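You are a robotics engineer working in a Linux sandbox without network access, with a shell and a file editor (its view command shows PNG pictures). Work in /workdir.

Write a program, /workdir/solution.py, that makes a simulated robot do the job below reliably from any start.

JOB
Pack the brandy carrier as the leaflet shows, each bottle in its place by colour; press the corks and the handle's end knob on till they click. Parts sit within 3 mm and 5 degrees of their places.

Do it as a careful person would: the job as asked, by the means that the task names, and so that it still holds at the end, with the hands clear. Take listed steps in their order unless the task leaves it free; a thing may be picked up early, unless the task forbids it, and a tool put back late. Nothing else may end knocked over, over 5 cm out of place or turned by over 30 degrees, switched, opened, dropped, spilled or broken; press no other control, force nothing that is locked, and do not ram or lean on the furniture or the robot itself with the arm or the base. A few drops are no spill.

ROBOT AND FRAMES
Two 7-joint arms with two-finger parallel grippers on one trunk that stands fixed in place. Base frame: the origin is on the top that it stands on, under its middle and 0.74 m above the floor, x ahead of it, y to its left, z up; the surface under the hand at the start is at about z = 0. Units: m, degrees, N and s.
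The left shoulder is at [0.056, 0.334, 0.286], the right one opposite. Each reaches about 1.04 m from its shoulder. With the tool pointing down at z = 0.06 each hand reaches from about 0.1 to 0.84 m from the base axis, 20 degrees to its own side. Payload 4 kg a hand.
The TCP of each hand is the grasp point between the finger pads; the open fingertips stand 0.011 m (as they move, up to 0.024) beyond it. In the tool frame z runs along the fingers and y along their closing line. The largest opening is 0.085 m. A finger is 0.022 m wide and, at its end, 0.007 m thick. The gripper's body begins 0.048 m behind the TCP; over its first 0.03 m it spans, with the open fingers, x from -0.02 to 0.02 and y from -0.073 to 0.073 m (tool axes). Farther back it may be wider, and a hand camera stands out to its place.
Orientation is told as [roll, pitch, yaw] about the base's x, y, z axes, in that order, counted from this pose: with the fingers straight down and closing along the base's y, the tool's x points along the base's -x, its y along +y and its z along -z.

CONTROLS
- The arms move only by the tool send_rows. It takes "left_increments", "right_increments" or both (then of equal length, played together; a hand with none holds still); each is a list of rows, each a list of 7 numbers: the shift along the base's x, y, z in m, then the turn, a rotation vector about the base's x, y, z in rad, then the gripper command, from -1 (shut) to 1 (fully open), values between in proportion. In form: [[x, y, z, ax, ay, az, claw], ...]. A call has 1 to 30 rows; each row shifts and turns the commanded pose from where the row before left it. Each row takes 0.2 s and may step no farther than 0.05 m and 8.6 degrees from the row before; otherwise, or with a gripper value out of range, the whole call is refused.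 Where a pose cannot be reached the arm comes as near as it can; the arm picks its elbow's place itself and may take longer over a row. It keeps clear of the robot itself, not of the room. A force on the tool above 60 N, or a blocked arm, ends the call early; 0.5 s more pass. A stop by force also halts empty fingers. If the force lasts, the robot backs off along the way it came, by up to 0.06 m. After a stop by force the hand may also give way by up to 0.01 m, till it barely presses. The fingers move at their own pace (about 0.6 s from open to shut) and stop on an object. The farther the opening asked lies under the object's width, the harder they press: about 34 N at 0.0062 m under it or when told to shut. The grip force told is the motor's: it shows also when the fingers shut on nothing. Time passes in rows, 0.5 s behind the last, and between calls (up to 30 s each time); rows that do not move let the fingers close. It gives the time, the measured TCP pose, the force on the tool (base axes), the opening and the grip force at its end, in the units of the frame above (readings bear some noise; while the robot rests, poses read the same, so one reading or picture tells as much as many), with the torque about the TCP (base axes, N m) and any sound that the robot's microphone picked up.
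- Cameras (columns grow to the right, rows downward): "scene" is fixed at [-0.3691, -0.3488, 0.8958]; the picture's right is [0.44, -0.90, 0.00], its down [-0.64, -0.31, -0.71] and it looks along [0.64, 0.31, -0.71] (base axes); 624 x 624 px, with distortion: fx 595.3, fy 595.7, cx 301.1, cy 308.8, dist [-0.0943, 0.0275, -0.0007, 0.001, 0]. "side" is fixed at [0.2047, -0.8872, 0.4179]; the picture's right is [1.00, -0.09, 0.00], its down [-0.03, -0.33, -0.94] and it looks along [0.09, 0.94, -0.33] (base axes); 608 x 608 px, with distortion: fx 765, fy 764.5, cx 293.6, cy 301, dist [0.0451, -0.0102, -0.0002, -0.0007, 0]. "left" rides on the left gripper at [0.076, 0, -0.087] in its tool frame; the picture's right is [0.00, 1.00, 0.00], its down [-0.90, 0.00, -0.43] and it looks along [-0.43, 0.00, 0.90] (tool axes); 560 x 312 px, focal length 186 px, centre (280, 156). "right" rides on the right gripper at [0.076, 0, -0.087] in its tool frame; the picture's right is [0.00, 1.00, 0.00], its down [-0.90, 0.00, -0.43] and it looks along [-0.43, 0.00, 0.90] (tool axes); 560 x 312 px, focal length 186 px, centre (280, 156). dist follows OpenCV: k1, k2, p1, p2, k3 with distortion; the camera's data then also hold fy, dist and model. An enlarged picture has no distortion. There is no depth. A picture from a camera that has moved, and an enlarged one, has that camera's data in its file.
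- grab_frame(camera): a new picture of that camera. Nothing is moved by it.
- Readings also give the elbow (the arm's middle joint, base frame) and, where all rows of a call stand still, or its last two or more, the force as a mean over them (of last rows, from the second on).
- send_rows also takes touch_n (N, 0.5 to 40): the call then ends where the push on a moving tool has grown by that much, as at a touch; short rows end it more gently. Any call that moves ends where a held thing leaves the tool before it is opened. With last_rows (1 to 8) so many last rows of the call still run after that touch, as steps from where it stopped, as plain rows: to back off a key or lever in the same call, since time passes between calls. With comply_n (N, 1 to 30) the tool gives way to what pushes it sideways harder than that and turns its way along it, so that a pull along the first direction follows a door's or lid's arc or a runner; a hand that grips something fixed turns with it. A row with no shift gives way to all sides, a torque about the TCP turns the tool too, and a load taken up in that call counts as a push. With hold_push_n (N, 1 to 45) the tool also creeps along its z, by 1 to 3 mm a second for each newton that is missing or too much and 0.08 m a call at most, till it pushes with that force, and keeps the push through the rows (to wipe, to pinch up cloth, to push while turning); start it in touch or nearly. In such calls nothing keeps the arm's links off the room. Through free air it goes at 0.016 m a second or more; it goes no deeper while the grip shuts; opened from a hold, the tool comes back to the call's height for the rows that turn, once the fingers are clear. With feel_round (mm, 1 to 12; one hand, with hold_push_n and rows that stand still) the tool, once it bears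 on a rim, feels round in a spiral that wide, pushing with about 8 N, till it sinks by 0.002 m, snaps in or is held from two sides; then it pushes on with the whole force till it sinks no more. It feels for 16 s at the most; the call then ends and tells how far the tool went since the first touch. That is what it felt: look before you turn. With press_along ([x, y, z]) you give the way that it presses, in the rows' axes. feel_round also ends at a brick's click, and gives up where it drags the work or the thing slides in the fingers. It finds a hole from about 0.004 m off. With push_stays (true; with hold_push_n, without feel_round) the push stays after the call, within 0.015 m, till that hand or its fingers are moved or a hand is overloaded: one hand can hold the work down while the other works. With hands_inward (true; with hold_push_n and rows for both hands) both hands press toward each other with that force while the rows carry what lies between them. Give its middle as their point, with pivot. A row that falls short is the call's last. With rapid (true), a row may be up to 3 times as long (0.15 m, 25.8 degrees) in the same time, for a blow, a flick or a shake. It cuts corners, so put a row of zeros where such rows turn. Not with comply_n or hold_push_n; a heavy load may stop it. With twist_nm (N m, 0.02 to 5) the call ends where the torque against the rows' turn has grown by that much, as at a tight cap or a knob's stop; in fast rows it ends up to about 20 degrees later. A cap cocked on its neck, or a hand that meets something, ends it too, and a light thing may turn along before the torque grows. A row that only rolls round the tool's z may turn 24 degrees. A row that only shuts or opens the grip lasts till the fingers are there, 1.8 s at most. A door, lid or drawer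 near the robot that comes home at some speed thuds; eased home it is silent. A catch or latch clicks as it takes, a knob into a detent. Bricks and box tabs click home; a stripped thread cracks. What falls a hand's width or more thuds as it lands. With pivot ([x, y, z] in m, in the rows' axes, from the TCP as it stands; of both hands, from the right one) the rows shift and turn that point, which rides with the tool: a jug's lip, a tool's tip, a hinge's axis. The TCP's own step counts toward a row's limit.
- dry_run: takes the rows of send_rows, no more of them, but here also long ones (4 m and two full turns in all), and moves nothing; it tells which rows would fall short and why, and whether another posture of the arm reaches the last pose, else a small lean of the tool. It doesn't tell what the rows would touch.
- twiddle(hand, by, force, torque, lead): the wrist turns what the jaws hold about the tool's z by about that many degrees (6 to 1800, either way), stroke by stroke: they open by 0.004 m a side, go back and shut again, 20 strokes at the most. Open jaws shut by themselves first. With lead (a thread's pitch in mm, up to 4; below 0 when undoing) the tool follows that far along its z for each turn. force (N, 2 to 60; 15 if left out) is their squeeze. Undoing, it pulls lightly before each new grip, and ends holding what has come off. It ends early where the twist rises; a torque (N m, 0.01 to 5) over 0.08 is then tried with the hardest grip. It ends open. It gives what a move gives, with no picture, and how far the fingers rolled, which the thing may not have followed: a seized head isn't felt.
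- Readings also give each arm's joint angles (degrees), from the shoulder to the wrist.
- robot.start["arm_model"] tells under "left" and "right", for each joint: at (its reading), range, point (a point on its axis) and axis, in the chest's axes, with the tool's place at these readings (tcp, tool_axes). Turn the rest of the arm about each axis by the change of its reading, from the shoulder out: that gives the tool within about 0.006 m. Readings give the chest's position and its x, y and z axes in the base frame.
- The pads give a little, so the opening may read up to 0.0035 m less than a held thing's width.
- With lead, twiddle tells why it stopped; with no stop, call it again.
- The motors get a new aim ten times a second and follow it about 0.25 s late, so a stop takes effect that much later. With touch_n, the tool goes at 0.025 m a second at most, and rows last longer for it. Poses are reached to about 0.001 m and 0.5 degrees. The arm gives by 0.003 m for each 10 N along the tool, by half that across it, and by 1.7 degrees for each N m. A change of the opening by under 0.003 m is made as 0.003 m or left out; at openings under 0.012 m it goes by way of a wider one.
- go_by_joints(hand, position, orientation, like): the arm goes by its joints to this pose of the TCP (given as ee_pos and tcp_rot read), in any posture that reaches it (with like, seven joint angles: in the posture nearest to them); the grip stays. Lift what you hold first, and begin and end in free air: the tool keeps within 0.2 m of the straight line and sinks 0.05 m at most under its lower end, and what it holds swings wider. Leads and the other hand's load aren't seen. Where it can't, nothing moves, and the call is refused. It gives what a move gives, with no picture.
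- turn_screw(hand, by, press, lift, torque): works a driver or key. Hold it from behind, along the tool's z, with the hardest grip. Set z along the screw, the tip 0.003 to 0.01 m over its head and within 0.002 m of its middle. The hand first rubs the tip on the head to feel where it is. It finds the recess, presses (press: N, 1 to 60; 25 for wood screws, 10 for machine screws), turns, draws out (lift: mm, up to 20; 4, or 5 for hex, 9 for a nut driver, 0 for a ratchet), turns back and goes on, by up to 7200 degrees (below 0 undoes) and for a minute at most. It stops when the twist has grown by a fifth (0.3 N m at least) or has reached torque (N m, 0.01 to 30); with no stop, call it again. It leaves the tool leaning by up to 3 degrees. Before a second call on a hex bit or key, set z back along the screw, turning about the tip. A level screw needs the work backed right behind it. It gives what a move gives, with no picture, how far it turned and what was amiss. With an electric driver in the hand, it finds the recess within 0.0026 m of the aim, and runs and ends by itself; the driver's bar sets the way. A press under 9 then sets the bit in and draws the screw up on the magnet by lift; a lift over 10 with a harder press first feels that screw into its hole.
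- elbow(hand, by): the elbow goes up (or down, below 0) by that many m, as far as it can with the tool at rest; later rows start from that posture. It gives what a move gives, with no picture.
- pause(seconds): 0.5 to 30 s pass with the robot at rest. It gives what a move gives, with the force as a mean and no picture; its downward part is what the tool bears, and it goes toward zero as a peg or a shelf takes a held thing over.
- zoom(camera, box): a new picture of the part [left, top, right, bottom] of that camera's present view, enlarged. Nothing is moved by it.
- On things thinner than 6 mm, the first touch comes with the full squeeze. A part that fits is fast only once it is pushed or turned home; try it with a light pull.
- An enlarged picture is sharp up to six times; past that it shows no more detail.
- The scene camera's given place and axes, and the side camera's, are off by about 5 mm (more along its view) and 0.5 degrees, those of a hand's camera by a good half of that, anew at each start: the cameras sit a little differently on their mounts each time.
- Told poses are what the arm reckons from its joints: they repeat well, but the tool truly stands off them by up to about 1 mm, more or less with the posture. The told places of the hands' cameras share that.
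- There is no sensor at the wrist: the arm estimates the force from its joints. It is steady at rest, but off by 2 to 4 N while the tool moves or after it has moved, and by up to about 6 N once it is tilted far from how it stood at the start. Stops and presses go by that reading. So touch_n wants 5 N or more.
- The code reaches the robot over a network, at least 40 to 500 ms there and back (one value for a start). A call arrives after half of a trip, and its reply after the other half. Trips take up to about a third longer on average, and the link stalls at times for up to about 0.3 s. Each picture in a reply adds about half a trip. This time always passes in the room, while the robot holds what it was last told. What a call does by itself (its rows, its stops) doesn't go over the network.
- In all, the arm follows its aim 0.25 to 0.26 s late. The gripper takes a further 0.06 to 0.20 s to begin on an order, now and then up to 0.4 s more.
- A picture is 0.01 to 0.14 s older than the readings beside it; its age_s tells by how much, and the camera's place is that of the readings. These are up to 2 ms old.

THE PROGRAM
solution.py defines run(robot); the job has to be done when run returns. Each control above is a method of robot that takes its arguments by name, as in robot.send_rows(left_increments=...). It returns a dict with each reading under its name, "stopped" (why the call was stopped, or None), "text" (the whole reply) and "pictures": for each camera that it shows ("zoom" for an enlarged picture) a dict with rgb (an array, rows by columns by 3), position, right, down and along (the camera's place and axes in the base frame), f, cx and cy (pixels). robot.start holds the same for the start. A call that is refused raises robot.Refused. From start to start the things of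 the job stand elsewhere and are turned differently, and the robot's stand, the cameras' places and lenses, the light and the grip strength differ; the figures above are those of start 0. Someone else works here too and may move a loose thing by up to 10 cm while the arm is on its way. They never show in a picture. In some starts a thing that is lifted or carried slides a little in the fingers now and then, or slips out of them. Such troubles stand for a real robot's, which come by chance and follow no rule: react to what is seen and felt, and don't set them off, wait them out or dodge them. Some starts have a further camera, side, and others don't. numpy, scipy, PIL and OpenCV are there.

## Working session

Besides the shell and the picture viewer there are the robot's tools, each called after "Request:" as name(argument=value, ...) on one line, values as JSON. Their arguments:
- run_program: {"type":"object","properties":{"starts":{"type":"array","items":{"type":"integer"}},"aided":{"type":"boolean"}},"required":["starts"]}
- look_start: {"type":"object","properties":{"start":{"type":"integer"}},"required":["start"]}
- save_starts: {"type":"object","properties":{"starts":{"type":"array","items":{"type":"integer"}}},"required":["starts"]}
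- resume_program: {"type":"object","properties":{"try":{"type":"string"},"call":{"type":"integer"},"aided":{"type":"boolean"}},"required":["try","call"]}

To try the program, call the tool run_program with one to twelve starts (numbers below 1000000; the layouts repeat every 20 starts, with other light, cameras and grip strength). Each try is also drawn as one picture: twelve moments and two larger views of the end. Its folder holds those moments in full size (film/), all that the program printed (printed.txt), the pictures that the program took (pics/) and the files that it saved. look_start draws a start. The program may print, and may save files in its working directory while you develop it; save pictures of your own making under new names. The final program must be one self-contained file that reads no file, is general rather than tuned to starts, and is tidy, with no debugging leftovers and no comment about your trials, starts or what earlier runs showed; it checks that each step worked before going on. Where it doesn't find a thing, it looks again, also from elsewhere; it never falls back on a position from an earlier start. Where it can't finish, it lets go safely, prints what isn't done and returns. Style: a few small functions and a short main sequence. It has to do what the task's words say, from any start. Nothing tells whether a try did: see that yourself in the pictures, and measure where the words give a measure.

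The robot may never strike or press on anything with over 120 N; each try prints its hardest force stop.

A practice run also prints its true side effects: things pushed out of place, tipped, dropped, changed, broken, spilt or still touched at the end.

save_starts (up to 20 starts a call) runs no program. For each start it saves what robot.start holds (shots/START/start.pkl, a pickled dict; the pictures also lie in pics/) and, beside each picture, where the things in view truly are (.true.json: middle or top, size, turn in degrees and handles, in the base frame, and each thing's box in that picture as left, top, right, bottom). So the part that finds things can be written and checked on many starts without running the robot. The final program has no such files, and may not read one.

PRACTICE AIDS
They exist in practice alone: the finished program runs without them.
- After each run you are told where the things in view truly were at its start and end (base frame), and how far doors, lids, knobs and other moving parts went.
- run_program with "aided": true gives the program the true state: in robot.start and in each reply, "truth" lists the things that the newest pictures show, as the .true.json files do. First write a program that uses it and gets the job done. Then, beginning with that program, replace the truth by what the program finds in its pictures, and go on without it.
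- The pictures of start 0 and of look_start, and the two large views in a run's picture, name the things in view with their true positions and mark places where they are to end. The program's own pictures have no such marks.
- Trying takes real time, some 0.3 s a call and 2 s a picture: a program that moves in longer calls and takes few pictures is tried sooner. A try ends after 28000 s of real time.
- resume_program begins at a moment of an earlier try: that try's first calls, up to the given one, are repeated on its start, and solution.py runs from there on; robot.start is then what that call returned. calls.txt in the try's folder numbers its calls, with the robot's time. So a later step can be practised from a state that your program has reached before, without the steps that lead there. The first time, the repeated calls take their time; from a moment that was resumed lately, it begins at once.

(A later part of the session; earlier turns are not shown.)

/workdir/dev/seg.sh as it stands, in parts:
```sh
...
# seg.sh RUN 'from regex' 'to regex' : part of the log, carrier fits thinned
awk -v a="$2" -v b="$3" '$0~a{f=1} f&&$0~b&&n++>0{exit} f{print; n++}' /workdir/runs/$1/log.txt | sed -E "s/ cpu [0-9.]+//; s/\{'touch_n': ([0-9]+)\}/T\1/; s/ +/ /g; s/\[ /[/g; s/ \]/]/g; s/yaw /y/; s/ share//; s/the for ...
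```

```bash
cd /workdir; cat solution.py | sed -n 960,1401p
```

```text
        return self.reaches([shift(z=height) @ pose for height in (180, 45, 0)], self.arms, self.part.kind.slack)

    def seated(self, goal):
        kind = self.part.kind
        places = [goal @ place for place in (kind.above, *itertools.chain(*kind.legs), shift())]
        return self.reaches(places, [arm for arm in self.arms if arm.side in kind.hands], RELEASE_BY)

    def link(self, picks, puts):
        """The cheapest move that joins one of the picks to one of the puts."""
        for key in sorted((key for key in picks if key in puts), key=lambda key: picks[key][0] + puts[key][0]):
            arm, hold = key[0], self.part.kind.holds[key[1]]
            (cost, turned, starts), (more, spin, ends) = picks[key], puts[key]
            pick, put = starts[-1] @ turned @ hold.pose, ends[0] @ spin @ hold.pose
            if route(arm, arm.rest, pick, self.things) and route(arm, pick, put, self.things, self.part, hold):
                return Move(cost + more, arm, hold._replace(pose=turned @ hold.pose), spin @ inverse(turned), ends[-1])
        return Move(np.inf)

    def free_places(self):
        """Poses in which the part could rest for a while, on free spots in easy reach."""
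        rests = [rest for rest in self.part.kind.rests if rest[2, 2] == 1 or abs(rest[2, 2]) < 0.1]
        if self.part.shape is CARD:
            rests, others = rests[:2], [thing for thing in self.things[1:] if thing is not self.part.base]
            for pose in self.part.base.pose @ LEANING:
                if min(thing.distance(apply(pose, CARD.skin(8)), 10).min() for thing in others) > 8:
                    yield pose
        spots = grid(range(200, 621, 20), range(-400, 441, 20), MIDDLE[2:])
        gaps = np.min([thing.distance(spots, 130) for thing in self.things[1:]], axis=0)
        costs = 6 * (1 - gaps / 130) ** 2 + length((spots - MIDDLE) / 250) ** 2
        for _ in range(8):
            x, y, _ = spot = spots[costs.argmin()]
            costs[length(spots - spot) < 120] = np.inf
            yield from (shift(x, y, 3) @ pose for rest in rests for pose in resting(self.part.shape, rest, 45))

    def move_to(self, goal):
        """The move to the goal; or the first of several by way of free places, where no one hold suits both ends.
        None if the part cannot be got from where it is."""
        picks, puts = self.standing(self.part.pose), self.seated(goal)
        if not puts:
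            raise Trouble(f"there is no room at the {self.part.name}'s place")
        best = self.link(picks, puts)
        if picks and best.cost >= 6 + sum(min(end[0] for end in ends.values()) for ends in (picks, puts)):
            stops = [self.standing(place) for place in self.free_places()]
            onward, between = least_costs(stops, [puts])[:, 0], least_costs(stops, stops)
            for _ in range(2):
                onward = np.minimum(onward, (between + onward).min(axis=1) + 12)
            for index in np.argsort(least_costs([picks], stops)[0] + onward)[:6]:
                first = self.link(picks, stops[index])
                if first.cost + onward[index] < best.cost:
                    best = first._replace(cost=first.cost + onward[index])
        return best if best.cost < np.inf else None

    def way_out(self):
        """The shift that takes a low part from where no hold suits it into the open, without running into anything."""
        part, skin = self.part, apply(self.part.pose, self.part.shape.skin(8))
        rest = shift(*part.middle()[:2]) @ min(part.rests, key=lambda rest: length(difference(rest, part.pose)[3:]))

        def gaps(points, steps):
            return room((points, np.zeros(len(points))), [shift(*step) for step in steps], self.things[1:], 40)

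        least, off = np.minimum(gaps(skin, [(0, 0, 0)]), 0) - 2, part.middle() - MIDDLE
        steps = [step for reach in (40, 80, 130) for step in ring(reach, 0, 24)[1:]
                 if length(off + step) < max(length(off), 260) and (gaps(skin, np.linspace(step / 12, step, 12)) > least).all()]
        if not steps or skin[:, 2].max() > 95:
            raise Trouble(f"there is no room round the {part.name}")
        steps.sort(key=lambda step: length(step) / 8 - gaps(skin * (1, 1, 0), [step]).min())
        return next((step for step in steps if self.standing(shift(*step) @ rest)), steps[0])


def working_spot(scene, arms):
    """A free place for the carrier, its logo toward the robot, that leaves the hands most room for what follows."""
    packed = [part for part in scene.parts if part.packed]
    things, skin = scene.things(scene.carrier, ROOM[0], *packed), CARRIER.skin(15)

    def crowding(pose):
        gaps = np.array([thing.distance(apply(pose, skin), 110).min() for thing in things])
        return (2 * np.sum((1 - gaps / 110) ** 3) + 4 * np.sum(np.maximum(1 - gaps / 40, 0)) + 1000 * (gaps.min() < 12)
                + length((pose[:2, 3] - (380, 70)) / (150, 300)) ** 2)

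    def effort(pose):
        trial, total = copy.deepcopy(scene), 0
        trial.carrier.pose = pose
        for part, real in zip(trial.parts, scene.parts):
            if not (real.pose is None or real.packed or real.shape in (BOTTLE, CORK)):
                planner = Planner(trial, arms, part)
                total += min(planner.link(planner.standing(part.pose), planner.seated(part.goal())).cost, 25)
            part.pose = part.goal()
        return total

    spots = sorted((shift(x, y) @ turn(z=-90) for x, y in grid(range(280, 541, 20), range(-140, 321, 20))), key=crowding)
    return min(spots[:24:2], key=lambda pose: crowding(pose) + effort(pose) / 2)


# ---------------------------------------------------------------- the steps

LOOKOUTS = [(260, 490, 40, 10), (360, 280, 0, 15), (340, 50, -125, 15), (480, 60, -10, 5)]   # left hand: x, y, heading, tilt
FINGERS_BOX = [150, 167, 410, 312]
SHUT_TIPS = grid(np.linspace(-11, 11, 12), (0,), fingertip(0) - np.linspace(0, 16, 9))
TOUCH, PRESS = 7, 36    # N
TRIES = 12


class Job:
    def __init__(self, robot):
        self.robot, self.arms, self.scene = robot, [Arm(robot, "left"), Arm(robot, "right")], Scene()
        self.rounds = 0     # how often it has looked round

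    # ---- getting about

    def travel(self, arm, end):
        """Takes the hand over all that is in the way to this pose."""
        other, change = self.arms[arm is self.arms[0]], difference(arm.pose, end)
        near = length(change[:2]) < 15 and length(change[3:]) < 8
        poses = [end] if near else route(arm, arm.pose, end, self.scene.things(arm.part) + other.hand(), arm.part, arm.hold)
        if poses is None:
            raise Trouble(f"the {arm.side} hand has no clear way")
        arm.move(poses)

    def park(self, but=None):
        for arm in self.arms[::-1]:
            if arm is not but and length(arm.pose[:3, 3] - arm.rest[:3, 3]) > 10:
                self.travel(arm, arm.rest)
                arm.raise_elbow()

    def lookouts(self, arm):
        """Takes the hand to one lookout over the table after the other; each round they lie a little elsewhere."""
        self.park(but=arm)
        aside = (0, 1, -1)[self.rounds % 3]
        for x, y, heading, tilt in LOOKOUTS:
            self.travel(arm, shift(x + 25 * aside, y * arm.sign, 380) @ pointing((heading + 15 * aside) * arm.sign, tilt))
            yield

    def vantages(self, choices, opening=85):
        """Takes each hand in turn to the easiest of these lists of poses, the better hand first."""
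        things = self.scene.things()
        options = [(*easiest(arm, choices, opening, things), arm) for arm in self.arms]
        for _, index, arm in sorted(options, key=lambda option: option[0]):
            if index is not None and route(arm, arm.rest, choices[index][0], things):
                self.park(but=arm)
                arm.grip(opening)
                self.travel(arm, choices[index][0])
                yield arm, choices[index]

    # ---- looking

    def get_ready(self, _):
        """Raises the arms, finds how the cameras sit on them, and looks round."""
        for arm in self.arms:
            arm.unwind()
        for arm in self.arms:
            views = []
            for _ in self.lookouts(arm):
                views.append(arm.view(FINGERS_BOX))
                if len(views) > 1 and arm.calibrate(views) > 0.7:
                    break
        self.look_round()

    def look_round(self):
        views = [arm.view() for arm in self.arms[::-1] for _ in self.lookouts(arm)]
        self.rounds += 1
        self.scene.take_stock(views)

    def find_front(self, carrier):
        """Looks at a long side of the carrier to tell its front from its back."""
        eyes = [carrier.pose @ half @ shift(0, -230, 400) for half in HALF_TURNS]
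        choices = [[eye @ pointing(heading, 12) @ shift(*-CAMERA[:3, 3])] for eye in eyes for heading in range(-210, 31, 30)]
        for arm, _ in self.vantages(choices):
            view = arm.look_at(carrier)
            if self.scene.refit(carrier, [view], (5, 5, 1, 0, 0, 3)) and self.scene.face_logo(view):
                return
        raise Trouble("the carrier's logo is not to be seen")

    def examine(self, part):
        """Looks closely, from three sides, where a loose part is thought to be."""
        reach = part.shape.size / 2 + 20
        region = Thing(Shape(boxes=[span(reach, reach, 20)]), shift(*part.middle()))
        tour = np.r_[np.linspace((15, -40), (15, 40), 9), np.linspace((15, 40), (-50, 0), 9)[1:]]
        for above in shift(z=100) @ region.pose, shift(z=170) @ region.pose:
            choices = [[off_shoulder(above @ pointing(heading, tilt) @ shift(x, y, -reach)) for x, y in tour]
                       for heading in range(0, 360, 30) for tilt in (-25, -10, 5, 20)]
            for arm, poses in self.vantages(choices):
                views = []
                for pose in poses[::8]:
                    arm.move([pose])
                    views.append(arm.look_at(region))
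                return self.scene.recognise(part, views)

    def sight_carrier(self, views):
        if not self.scene.refit(self.scene.carrier, views, (2, 2, 1, 0, 0, 1), (8, 8, 1, 0, 0, 4), least=0.35):
            raise Trouble("the carrier is not where it was")

    def sight_load(self, arm, views):
        """Corrects the pose of the part in the fingers, which is mostly steady but may have slid."""
        found = self.scene.refit(arm.part, views, (0.5, 0.4, 0.5, 0.4, 0.5, 0.4), (6, 0.4, 6, 0.4, 8, 0.4), pivot=arm.pose)
        arm.grasp = inverse(arm.pose) @ arm.part.pose
        return found

    def check(self, part):
        """Looks from just above whether the part sits in its place."""
        arm, tool = part.handler
        self.travel(arm, *raised(part.goal() @ tool, 45))
        if arm.opening < 5:
            arm.grip(35)
        views = [arm.look_at(self.scene.carrier), arm.look_at(part)]
        self.sight_carrier(views)
        arm.lift -= self.scene.carrier.pose[2, 3] / 2
        if not self.scene.refit(part, views, (2, 2, 2, 2, 2, 2), pivot=shift(*part.middle()), least=0.5):
            part.packed = part.clicked
            raise Trouble(f"the {part.name} does not sit in its place")

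    # ---- taking and leaving

    def take(self, arm, part, hold):
        """Looks at the part from just above, and grips it."""
        self.park(but=arm)
        arm.grip(hold.width + part.kind.slack)
        arm.raise_elbow()
        plays = [(9, 9, 1, lean, lean, 3) for lean in ((0, 5) if part.shape is CARD else (0,))]
        for _ in range(3):
            hover, = raised(part.pose @ hold.pose, 45)
            self.travel(arm, hover)
            if not self.scene.refit(part, [arm.look_at(part)], *plays, pivot=shift(*part.middle()),
                                    least=0.68 if part.rough and part.shape is CORK else 0.5):
                raise Trouble(f"the {part.name} is not where it was")
            if length((part.pose @ hold.pose - hover)[:2, 3]) < 6:
                break
        arm.follow(raised(part.pose @ hold.pose, 45, 45, 0), step=5, touch_n=TOUCH)
        off = difference(shift(), inverse(arm.pose) @ part.pose @ hold.pose)
        if length(off[:3]) > 3.5:
            raise Trouble(f"the fingers do not get round the {part.name}")
        arm.grip(0)
        part.home, arm.part, arm.hold = part.pose, part, hold
        arm.grasp = nudge(off * (1, 0, 1, 0, 1, 0)) @ inverse(hold.pose)    # the fingers centre what they close on
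        if not arm.grips():
            raise Trouble(f"the fingers missed the {part.name}")

    def release(self, arm):
        arm.part = None
        arm.grip(arm.opening + RELEASE_BY)
        arm.follow(raised(arm.pose, 45), step=15)

    def set_down(self, arm, goal):
        part = arm.part
        self.travel(arm, *raised(goal @ inverse(arm.grasp), 30))
        self.sight_load(arm, [arm.look_at(part)])
        arm.follow(raised(goal @ inverse(arm.grasp), 25, -10), step=2, touch_n=TOUCH)
        self.release(arm)
        part.pose = goal if goal is part.home else settled(part.shape, goal)

    def set_up_carrier(self, carrier):
        """Stands the carrier where both hands reach its posts, with its logo toward the robot."""
        move = Planner(self.scene, self.arms, carrier).move_to(working_spot(self.scene, self.arms))
        if move is None:
            raise Trouble("there is no room to move the carrier")
        self.take(move.arm, carrier, move.hold)
        self.set_down(move.arm, move.goal)
        self.sight_carrier([move.arm.look_at(carrier)])

    def drag(self, part, step):
        """Shoves a part that the fingers cannot get round by this step, with shut fingertips on top of it or behind it."""
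        skin = apply(part.pose, part.shape.skin(6))
        top = shift(*part.middle()[:2], max(skin[:, 2].max(), RACK_TOP) + 8)
        rear, flat = np.max((part.middle() - skin) @ unit(step)) + 14, np.ptp(skin[:, 2]) < 8
        for behind in (0, rear) if flat else (rear, 0):
            way = np.linspace(0, step + min(behind, 8) * unit(step), 14) - behind * unit(step)
            choices = [[shift(*along) @ top @ pointing(heading, tilt) @ shift(z=-fingertip(0)) for along in way]
                       for heading in range(0, 360, 30) for tilt in (0, -15, 15, -30, 30)]
            for arm, poses in self.vantages(choices, 0):
                arm.follow(raised(arm.pose, -top[2, 3] - 5), step=3, touch_n=TOUCH)
                arm.follow([shift(*way[-1] - way[0]) @ arm.pose], step=3, hold_push_n=10)
                arm.move(raised(arm.pose, top[2, 3] + 35), step=10)
                part.pose = shift(*step) @ part.pose
                return
        raise Trouble(f"no hand reaches the {part.name}")

    def make_room(self, part, planner):
        """Frees a part that no hold suits: shoves it out, or stands the carrier aside while that holds no bottle."""
        carrier = self.scene.carrier
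        hemmed_in = part.shape is CARD and length(part.middle() - carrier.middle()) < 200
        if hemmed_in and length((working_spot(self.scene, self.arms) - carrier.pose)[:2, 3]) > 15:
            self.set_up_carrier(carrier)
        else:
            self.drag(part, planner.way_out())
        self.examine(part)

    def fetch(self, part):
        """Takes the part in a hold that suits its seat, first drawing it out or setting it down anew where that needs it."""
        for _ in range(7):
            if part.pose is None:
                raise Trouble(f"the {part.name} is not to be seen")
            self.scene.prefer_twin(part)
            planner = Planner(self.scene, self.arms, part)
            move = planner.move_to(part.goal())
            if move is None:
                self.make_room(part, planner)
                continue
            self.take(move.arm, part, move.hold)
            if np.allclose(move.goal, part.goal()):
                return move.arm, move.spin
            self.set_down(move.arm, move.goal @ move.spin)
        raise Trouble(f"no hold suits the {part.name}")

    # ---- putting together

    def aim(self, arm, part, place):
        """Brings the part to this place on its base, by pictures of both."""
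        scene = self.scene
        for _ in range(4):
            views = [arm.look_at(scene.carrier), arm.look_at(part)]
            self.sight_carrier(views)
            if part.base is not scene.carrier:
                scene.refit(part.base, views, (1, 1, 0.3, 0, 0, 0))
            if not (arm.grips() and self.sight_load(arm, views)):
                raise Trouble(f"the {part.name} has slipped")
            miss = length(apply(part.pose - part.base.pose @ place, part.shape.bounds)).max()
            arm.move([part.base.pose @ place @ inverse(arm.grasp)], step=10)
            if miss < 4:
                return
        raise Trouble(f"the {part.name} keeps moving")

    def advance(self, arm, part, leg, spin, beyond):
        """Aims the part and takes it along one leg of its way in; where it sticks, tries again a little aside."""
        for aside in (0, 0), (1.5, 0), (-1.5, 0), (0, 1.5), (0, -1.5):
            start, *places = (part.seat @ shift(*aside) @ place @ spin for place in leg)
            if arm.follow([part.base.pose @ start @ inverse(arm.grasp)], step=5, touch_n=TOUCH):
                continue
            self.aim(arm, part, start)
            way = [part.base.pose @ place @ inverse(arm.grasp) for place in places]
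            arm.follow([*way[:-1], shift(*beyond * part.way_in()) @ way[-1]], step=2.5, touch_n=TOUCH)
            if not arm.grips():
                raise Trouble(f"the {part.name} has left the fingers")
            if part is self.scene.rod:      # it may have shoved the carrier along instead of going in
                self.sight_carrier([arm.look_at(self.scene.carrier)])
            if (part.base.pose @ places[-1] - part.pose)[:3, 3] @ part.way_in() < part.kind.short:
                return
        raise Trouble(f"the {part.name} does not go in")

    def insert(self, arm, part, spin):
        """Carries the part over the carrier and puts it in its seat; on trouble it comes back out the same way."""
        def tool(place):
            return part.goal() @ place @ spin @ inverse(arm.grasp)

        kind = part.kind
        self.travel(arm, tool(kind.above))
        self.aim(arm, part, part.seat @ kind.above @ spin)
        if part is self.scene.knob:
            self.poise(self.scene.rod)
        arm.heard = ""
        try:
            for leg in kind.legs:
                self.advance(arm, part, leg, spin, kind.beyond if leg is kind.legs[-1] else 0)
        except Trouble:
            if arm.grips():
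                arm.follow([tool(kind.legs[0][0]), tool(kind.above)], step=5)
            raise
        part.packed, part.clicked, part.handler = True, "snap" in arm.heard, (arm, inverse(part.goal()) @ tool(shift()))
        self.release(arm)

    def poise(self, part):
        """Checks the part, and sets the shut fingers that put it in against its back."""
        self.check(part)
        (arm, tool), way = part.handler, part.way_in()
        arm.grip(0)
        tool = part.goal() @ tool
        tips, ends = apply(tool, SHUT_TIPS), apply(part.goal(), part.shape.bounds * (0, 0, 1))
        tool = shift(*ends[np.argmin(ends @ way)] - tips[tips @ way > np.max(tips @ way) - 1.5].mean(axis=0)) @ tool
        arm.move(raised(shift(*-9 * way) @ tool, 30, 0), step=5, touch_n=TOUCH)
        arm.follow([shift(*-way) @ tool], step=2, touch_n=TOUCH)
        return arm

    def press(self, part):
        """Presses the part on till it clicks; for the knob the other hand backs the rod."""
        backer = self.poise(self.scene.rod) if part is self.scene.knob else None
        arm, way = self.poise(part), part.way_in()
        arm.follow([shift(*28 * way) @ arm.pose], step=2, against=backer, touch_n=PRESS)
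        arm.follow([shift(*-30 * way) @ arm.pose], step=5, against=backer)
        part.clicked = "snap" in arm.heard
        if not part.clicked:
            raise Trouble(f"the {part.name} has not clicked")

    def pack(self, part):
        if not part.packed:
            arm, spin = self.fetch(part)
            self.insert(arm, part, spin)
        if not part.done():
            self.press(part)
        self.check(part)

    # ---- when something goes wrong

    def let_go(self):
        """Puts back what a hand still holds, and takes both hands away."""
        for arm in sorted(self.arms, key=lambda arm: arm.part is not None):
            arm.follow([arm.pose])
            part = arm.part
            if part is None or arm.grips():
                arm.mishaps.append(arm.pose)
            if arm.grips():
                self.set_down(arm, part.home)
            elif part is not None:
                places = [part.home, part.goal()] if part.base else [part.home]
                arm.part, part.pose = None, min(places, key=lambda place: length((place - arm.pose)[:2, 3]))
            arm.grip(arm.opening + RELEASE_BY)
            arm.unwind()

    def recover(self, part):
        """Empties the hands and finds out anew where everything is."""
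        self.let_go()
        part.rough = part.base is not None and not part.packed
        if part.rough and part.pose is not None:
            self.examine(part)
        self.look_round()
        if part.rough and part.pose is not None:
            self.examine(part)

    def persist(self, step, part):
        """Does the step for the part; after trouble it looks again and tries again."""
        for arm in self.arms:
            arm.mishaps.clear()
        for attempt in range(TRIES):
            try:
                if attempt:
                    self.recover(part)
                return step(part)
            except (Trouble, self.robot.Refused) as trouble:
                print(f"Trouble: {trouble}")
        raise Trouble(f"gave up on the {part.name}")


def run(robot):
    job = Job(robot)
    carrier, parts = job.scene.carrier, job.scene.parts
    try:
        for step in job.get_ready, job.find_front, job.set_up_carrier:
            job.persist(step, carrier)
        for part in parts:
            job.persist(job.pack, part)
    except Trouble as trouble:
        print(f"Stopping: {trouble}. Not done:", ", ".join(part.name for part in parts if not part.done()))
    try:
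        job.let_go()
    except (Trouble, robot.Refused) as trouble:
        print(f"The hands are not put away: {trouble}")
```

```bash
cd /workdir; cat dev/brief.sh; ls runs | tail -14; for s in 379 362; do echo == $s; grep -n -i -E "force|stopped" runs/024_start$s/printed.txt | cut -c1-260 | head -8; done
```

```text
#!/bin/bash
# brief.sh RUN from to : only the decisions of a log
awk -v a="$2" -v b="$3" '$0~a{f=1} f&&$0~b&&n++>0{exit} f{print; n++}' /workdir/runs/$1/log.txt | grep -E "^  plan|^  -> |^drag|^TROUBLE in (take|advance|set_down|check|drag|insert|examine|move_to)|^set_down|^insert|^RESULT|^DROP|hold_push|^TROUBLE in fetch: (no|the .* not to be)" | sed -E "s/ cpu [0-9.]+//; s/ +/ /g; s/\[ /[/g; s/ \]/]/g; s/array//g; s/TROUBLE in/!!/; s/\.[0-9]+ / /g; s/\.[0-9]+\]/]/g; s/err.*//" | cut -c1-${4:-120}
023_start382
023_start399
024_start360
024_start361
024_start362
024_start363
024_start364
024_start365
024_start367
024_start368
024_start369
024_start371
024_start373
024_start379
== 379
1:Trouble: the right hand stopped on its way: stopped in row 5 (x): INDUCED drop
2:Trouble: the right hand stopped on its way: stopped in row 19 (right hand): the force on the tool passed its limit at 74 N (the readings are from after the stop); the commanded pose is now the measured one
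3:Trouble: the right hand stopped on its way: stopped in row 6 (x): INDUCED drop
== 362
2:Trouble: the right hand stopped on its way: stopped in row 5 (x): INDUCED drop
3:Trouble: the right hand stopped on its way: stopped in row 4 (right hand): the force on the tool passed its limit at 64 N (the readings are from after the stop); the commanded pose is now the measured one
4:Trouble: the right hand stopped on its way: stopped in row 7 (x): INDUCED drop
```

```bash
cd /workdir; for s in 379 362; do echo == $s; n=$(grep -n "passed its limit" runs/024_start$s/log.txt | head -1 | cut -d: -f1); sed -n "$((n-14)),$((n+3))p" runs/024_start$s/log.txt | sed -E "s/ +/ /g" | cut -c1-220; done; ls runs/024_start379 runs/024_start379/film | head -40
```

```text
== 379
set_down left 
 366.6 l n48 -> [493.4 148.5 113.3] h226.6 t39.2 err[ 0.2 1.5 -2. -0.2 -0. -0.4] F[-1. 0. -1.] w49.9 g43 e55 
 fit31 right card share 0.85 d[ 0.97 -0.26 0.98 -0.14 -0.64 -0.16] at [500.66 118.83 70.71] yaw -133.3 cpu 0.2
 fit32 right card share 0.92 d[ 0.22 0.03 2.38 -0.01 -0.93 -0.01] at [500.48 118.86 69.16] yaw -135.0 cpu 0.2
 370.4 l n2 {'touch_n': 7} -> [494.4 148.2 99.7] h227.1 t39.8 err[ 0.6 -0. 24.3 0.1 0.1 0. ] F[-2. 1. -2.] w49.9 g43 e53 stopped in row 1: the force on the tool changed by as mu 
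release left
 371.4 l n1 -> [494.4 148.2 99.6] h227.1 t39.8 err[ 0. 0. -0.1 0. 0. 0. ] F[-2. 1. -2.] w59.6 g0 e53 
 372.6 l n1 -> [494.1 147.7 144.9] h227.1 t39.7 err[-0.3 -0.5 0.3 0. -0.1 0.1] F[-2. 0. -1.] w59.6 g0 e49 
move_to 
 plan7 right pick [455.1 156.8 76.2] h-42.9 t45.0 put [ 620. -213.5 62.5] h270.0 t-45.0 c13.6 cpu 7.1
take right right card 
 391.4 l n25 -> [259.8 490.1 379.2] h40.1 t10.1 err[-0.2 0.1 -0.8 0.2 0.1 0.1] F[-2. -1. -2.] w59.6 g0 e194 
 393.6 elbow left -> e71 [259.8 490.2 379.3] h40.1 t10.0 time: 393.6 None
 395.1 r n1 -> [ 259.9 -489.6 379.5] h-39.9 t10.0 err[ 0. 0. -0.1 0. 0. 0. ] F[ 3. 2. -1.] w27.6 g0 e46 
 406.2 r n43 -> [446.2 160.8 194.2] h-43.4 t44.8 err[-9. 4. 72.9 -0.7 0.9 -0.5] F[ 2. 1. -0.] w27.6 g0 e31 stopped in row 1: the force on the tool passed its limit stops so far: 1, the hardest at 74 N
TROUBLE in take: the right hand stopped on its way: stopped in row 19 (right hand): the force on the tool passed its limit at 74 N (the readings are from after the stop); the commanded pose is now the measured one
TROUBLE in fetch: the right hand stopped on its way: stopped in row 19 (right hand): the force on the tool passed its limit at 74 N (the readings are from after the stop); the commanded pose is now the measured one
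TROUBLE in pack: the right hand stopped on its way: stopped in row 19 (right hand): the force on the tool passed its limit at 74 N (the readings are from after the stop); the commanded pose is now the measured one
== 362
 528.0 r n1 -> [364.5 83.4 108.3] h-0.1 t-15.6 err[ 0.4 0.4 -0.3 0.2 0.2 -0.1] F[-0. 0. -1.] w12.7 g0 e33 
 fit28 carrier share 0.76 d[-0.35 2.16 0.13 0. 0. -0.66] at [341.57 60.84 0.13] yaw -90.6 cpu 0.4
 fit29 carrier share 0.76 d[-0.34 2.2 0.17 0. 0. -0.7 ] at [341.61 60.83 0.16] yaw -90.6 cpu 0.5
 fit30 left card share 0.99 d[ 0.65 -0.22 0.5 -0.13 0.69 0.42] at [342.16 83.06 8.63] yaw -0.2 cpu 0.2
RESULT ok left card
pack right card
fetch right card
move_to 
make_room right card 
drag right card 
 533.0 r n1 -> [363. 82.4 109.1] h-0.1 t-15.6 err[-0.9 -0.5 0.4 -0.1 0.1 0. ] F[ 0. 2. -2.] w0.0 g22 e34 
 539.5 r n22 -> [ 475.3 -169.6 54.5] h89.9 t0.2 err[ 0.1 0.8 -0.7 0.2 0.2 -0.1] F[ 0. 0. -2.] w0.0 g23 e73 
 541.8 r n1 {'touch_n': 7} -> [ 475.6 -169.9 43. ] h89.9 t0.1 err[ 0.3 -0.3 24.2 -0.1 -0.1 -0. ] F[ 0. -0. -0.] w0.0 g23 e73 stopped in row 7: the force on the tool changed by as mu 
 546.5 r n1 {'hold_push_n': 10} -> [ 473.6 -173.3 43. ] h89.7 t4.1 err[31.9 30.5 0. 4. -6.3 -0. ] F[ 1. 0. -2.] w0.0 g23 e66 stopped in row 1: the arm was blocked (hand on something stops so far: 1
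 548.2 r n1 -> [ 473.6 -173.3 43.3] h89.3 t4.2 err[ 0. 0. -65.4 0.1 0.2 -0.4] F[-1. 0. -3.] w1.5 g3 e67 stopped in row 4: the force on the tool passed its limit stops so far: 2, the hardest at 64 N
TROUBLE in drag: the right hand stopped on its way: stopped in row 4 (right hand): the force on the tool passed its limit at 64 N (the readings are from after the stop); the commanded pose is now the measured one
TROUBLE in make_room: the right hand stopped on its way: stopped in row 4 (right hand): the force on the tool passed its limit at 64 N (the readings are from after the stop); the commanded pose is now the measured one
TROUBLE in fetch: the right hand stopped on its way: stopped in row 4 (right hand): the force on the tool passed its limit at 64 N (the readings are from after the stop); the commanded pose is now the measured one
runs/024_start379:
calls.txt
film
film.png
fit005.pkl
fit006.jpg
fit006.pkl
fit007.jpg
fit007.pkl
fit009.jpg
fit009.pkl
fit011.jpg
fit011.pkl
fit013.jpg
fit013.pkl
fit014.jpg
fit014.pkl
fit015.pkl
fit017.jpg
fit017.pkl
fit019.jpg
fit019.pkl
fit021.jpg
fit021.pkl
fit023.jpg
fit023.pkl
fit025.jpg
fit025.pkl
fit027.jpg
fit027.pkl
fit028.jpg
fit028.pkl
fit030.jpg
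fit030.pkl
fit032.jpg
fit032.pkl
fit033.jpg
fit033.pkl
fit034.pkl
fit035.jpg
```

```bash
cd /workdir; ls runs | grep ^021 | tr '\n' ' '; echo; ls runs | grep ^020 | tr '\n' ' '; cp solution.py tmp/solution_v7_final.py
```

```text
021_start440 021_start445 021_start446 021_start448 021_start451 021_start452 021_start453 021_start455 021_start456 021_start457 021_start458 021_start459 
020_start420 020_start421 020_start422 020_start423 020_start424 020_start427 020_start428 020_start429 020_start430 020_start432 020_start434 020_start436 
```

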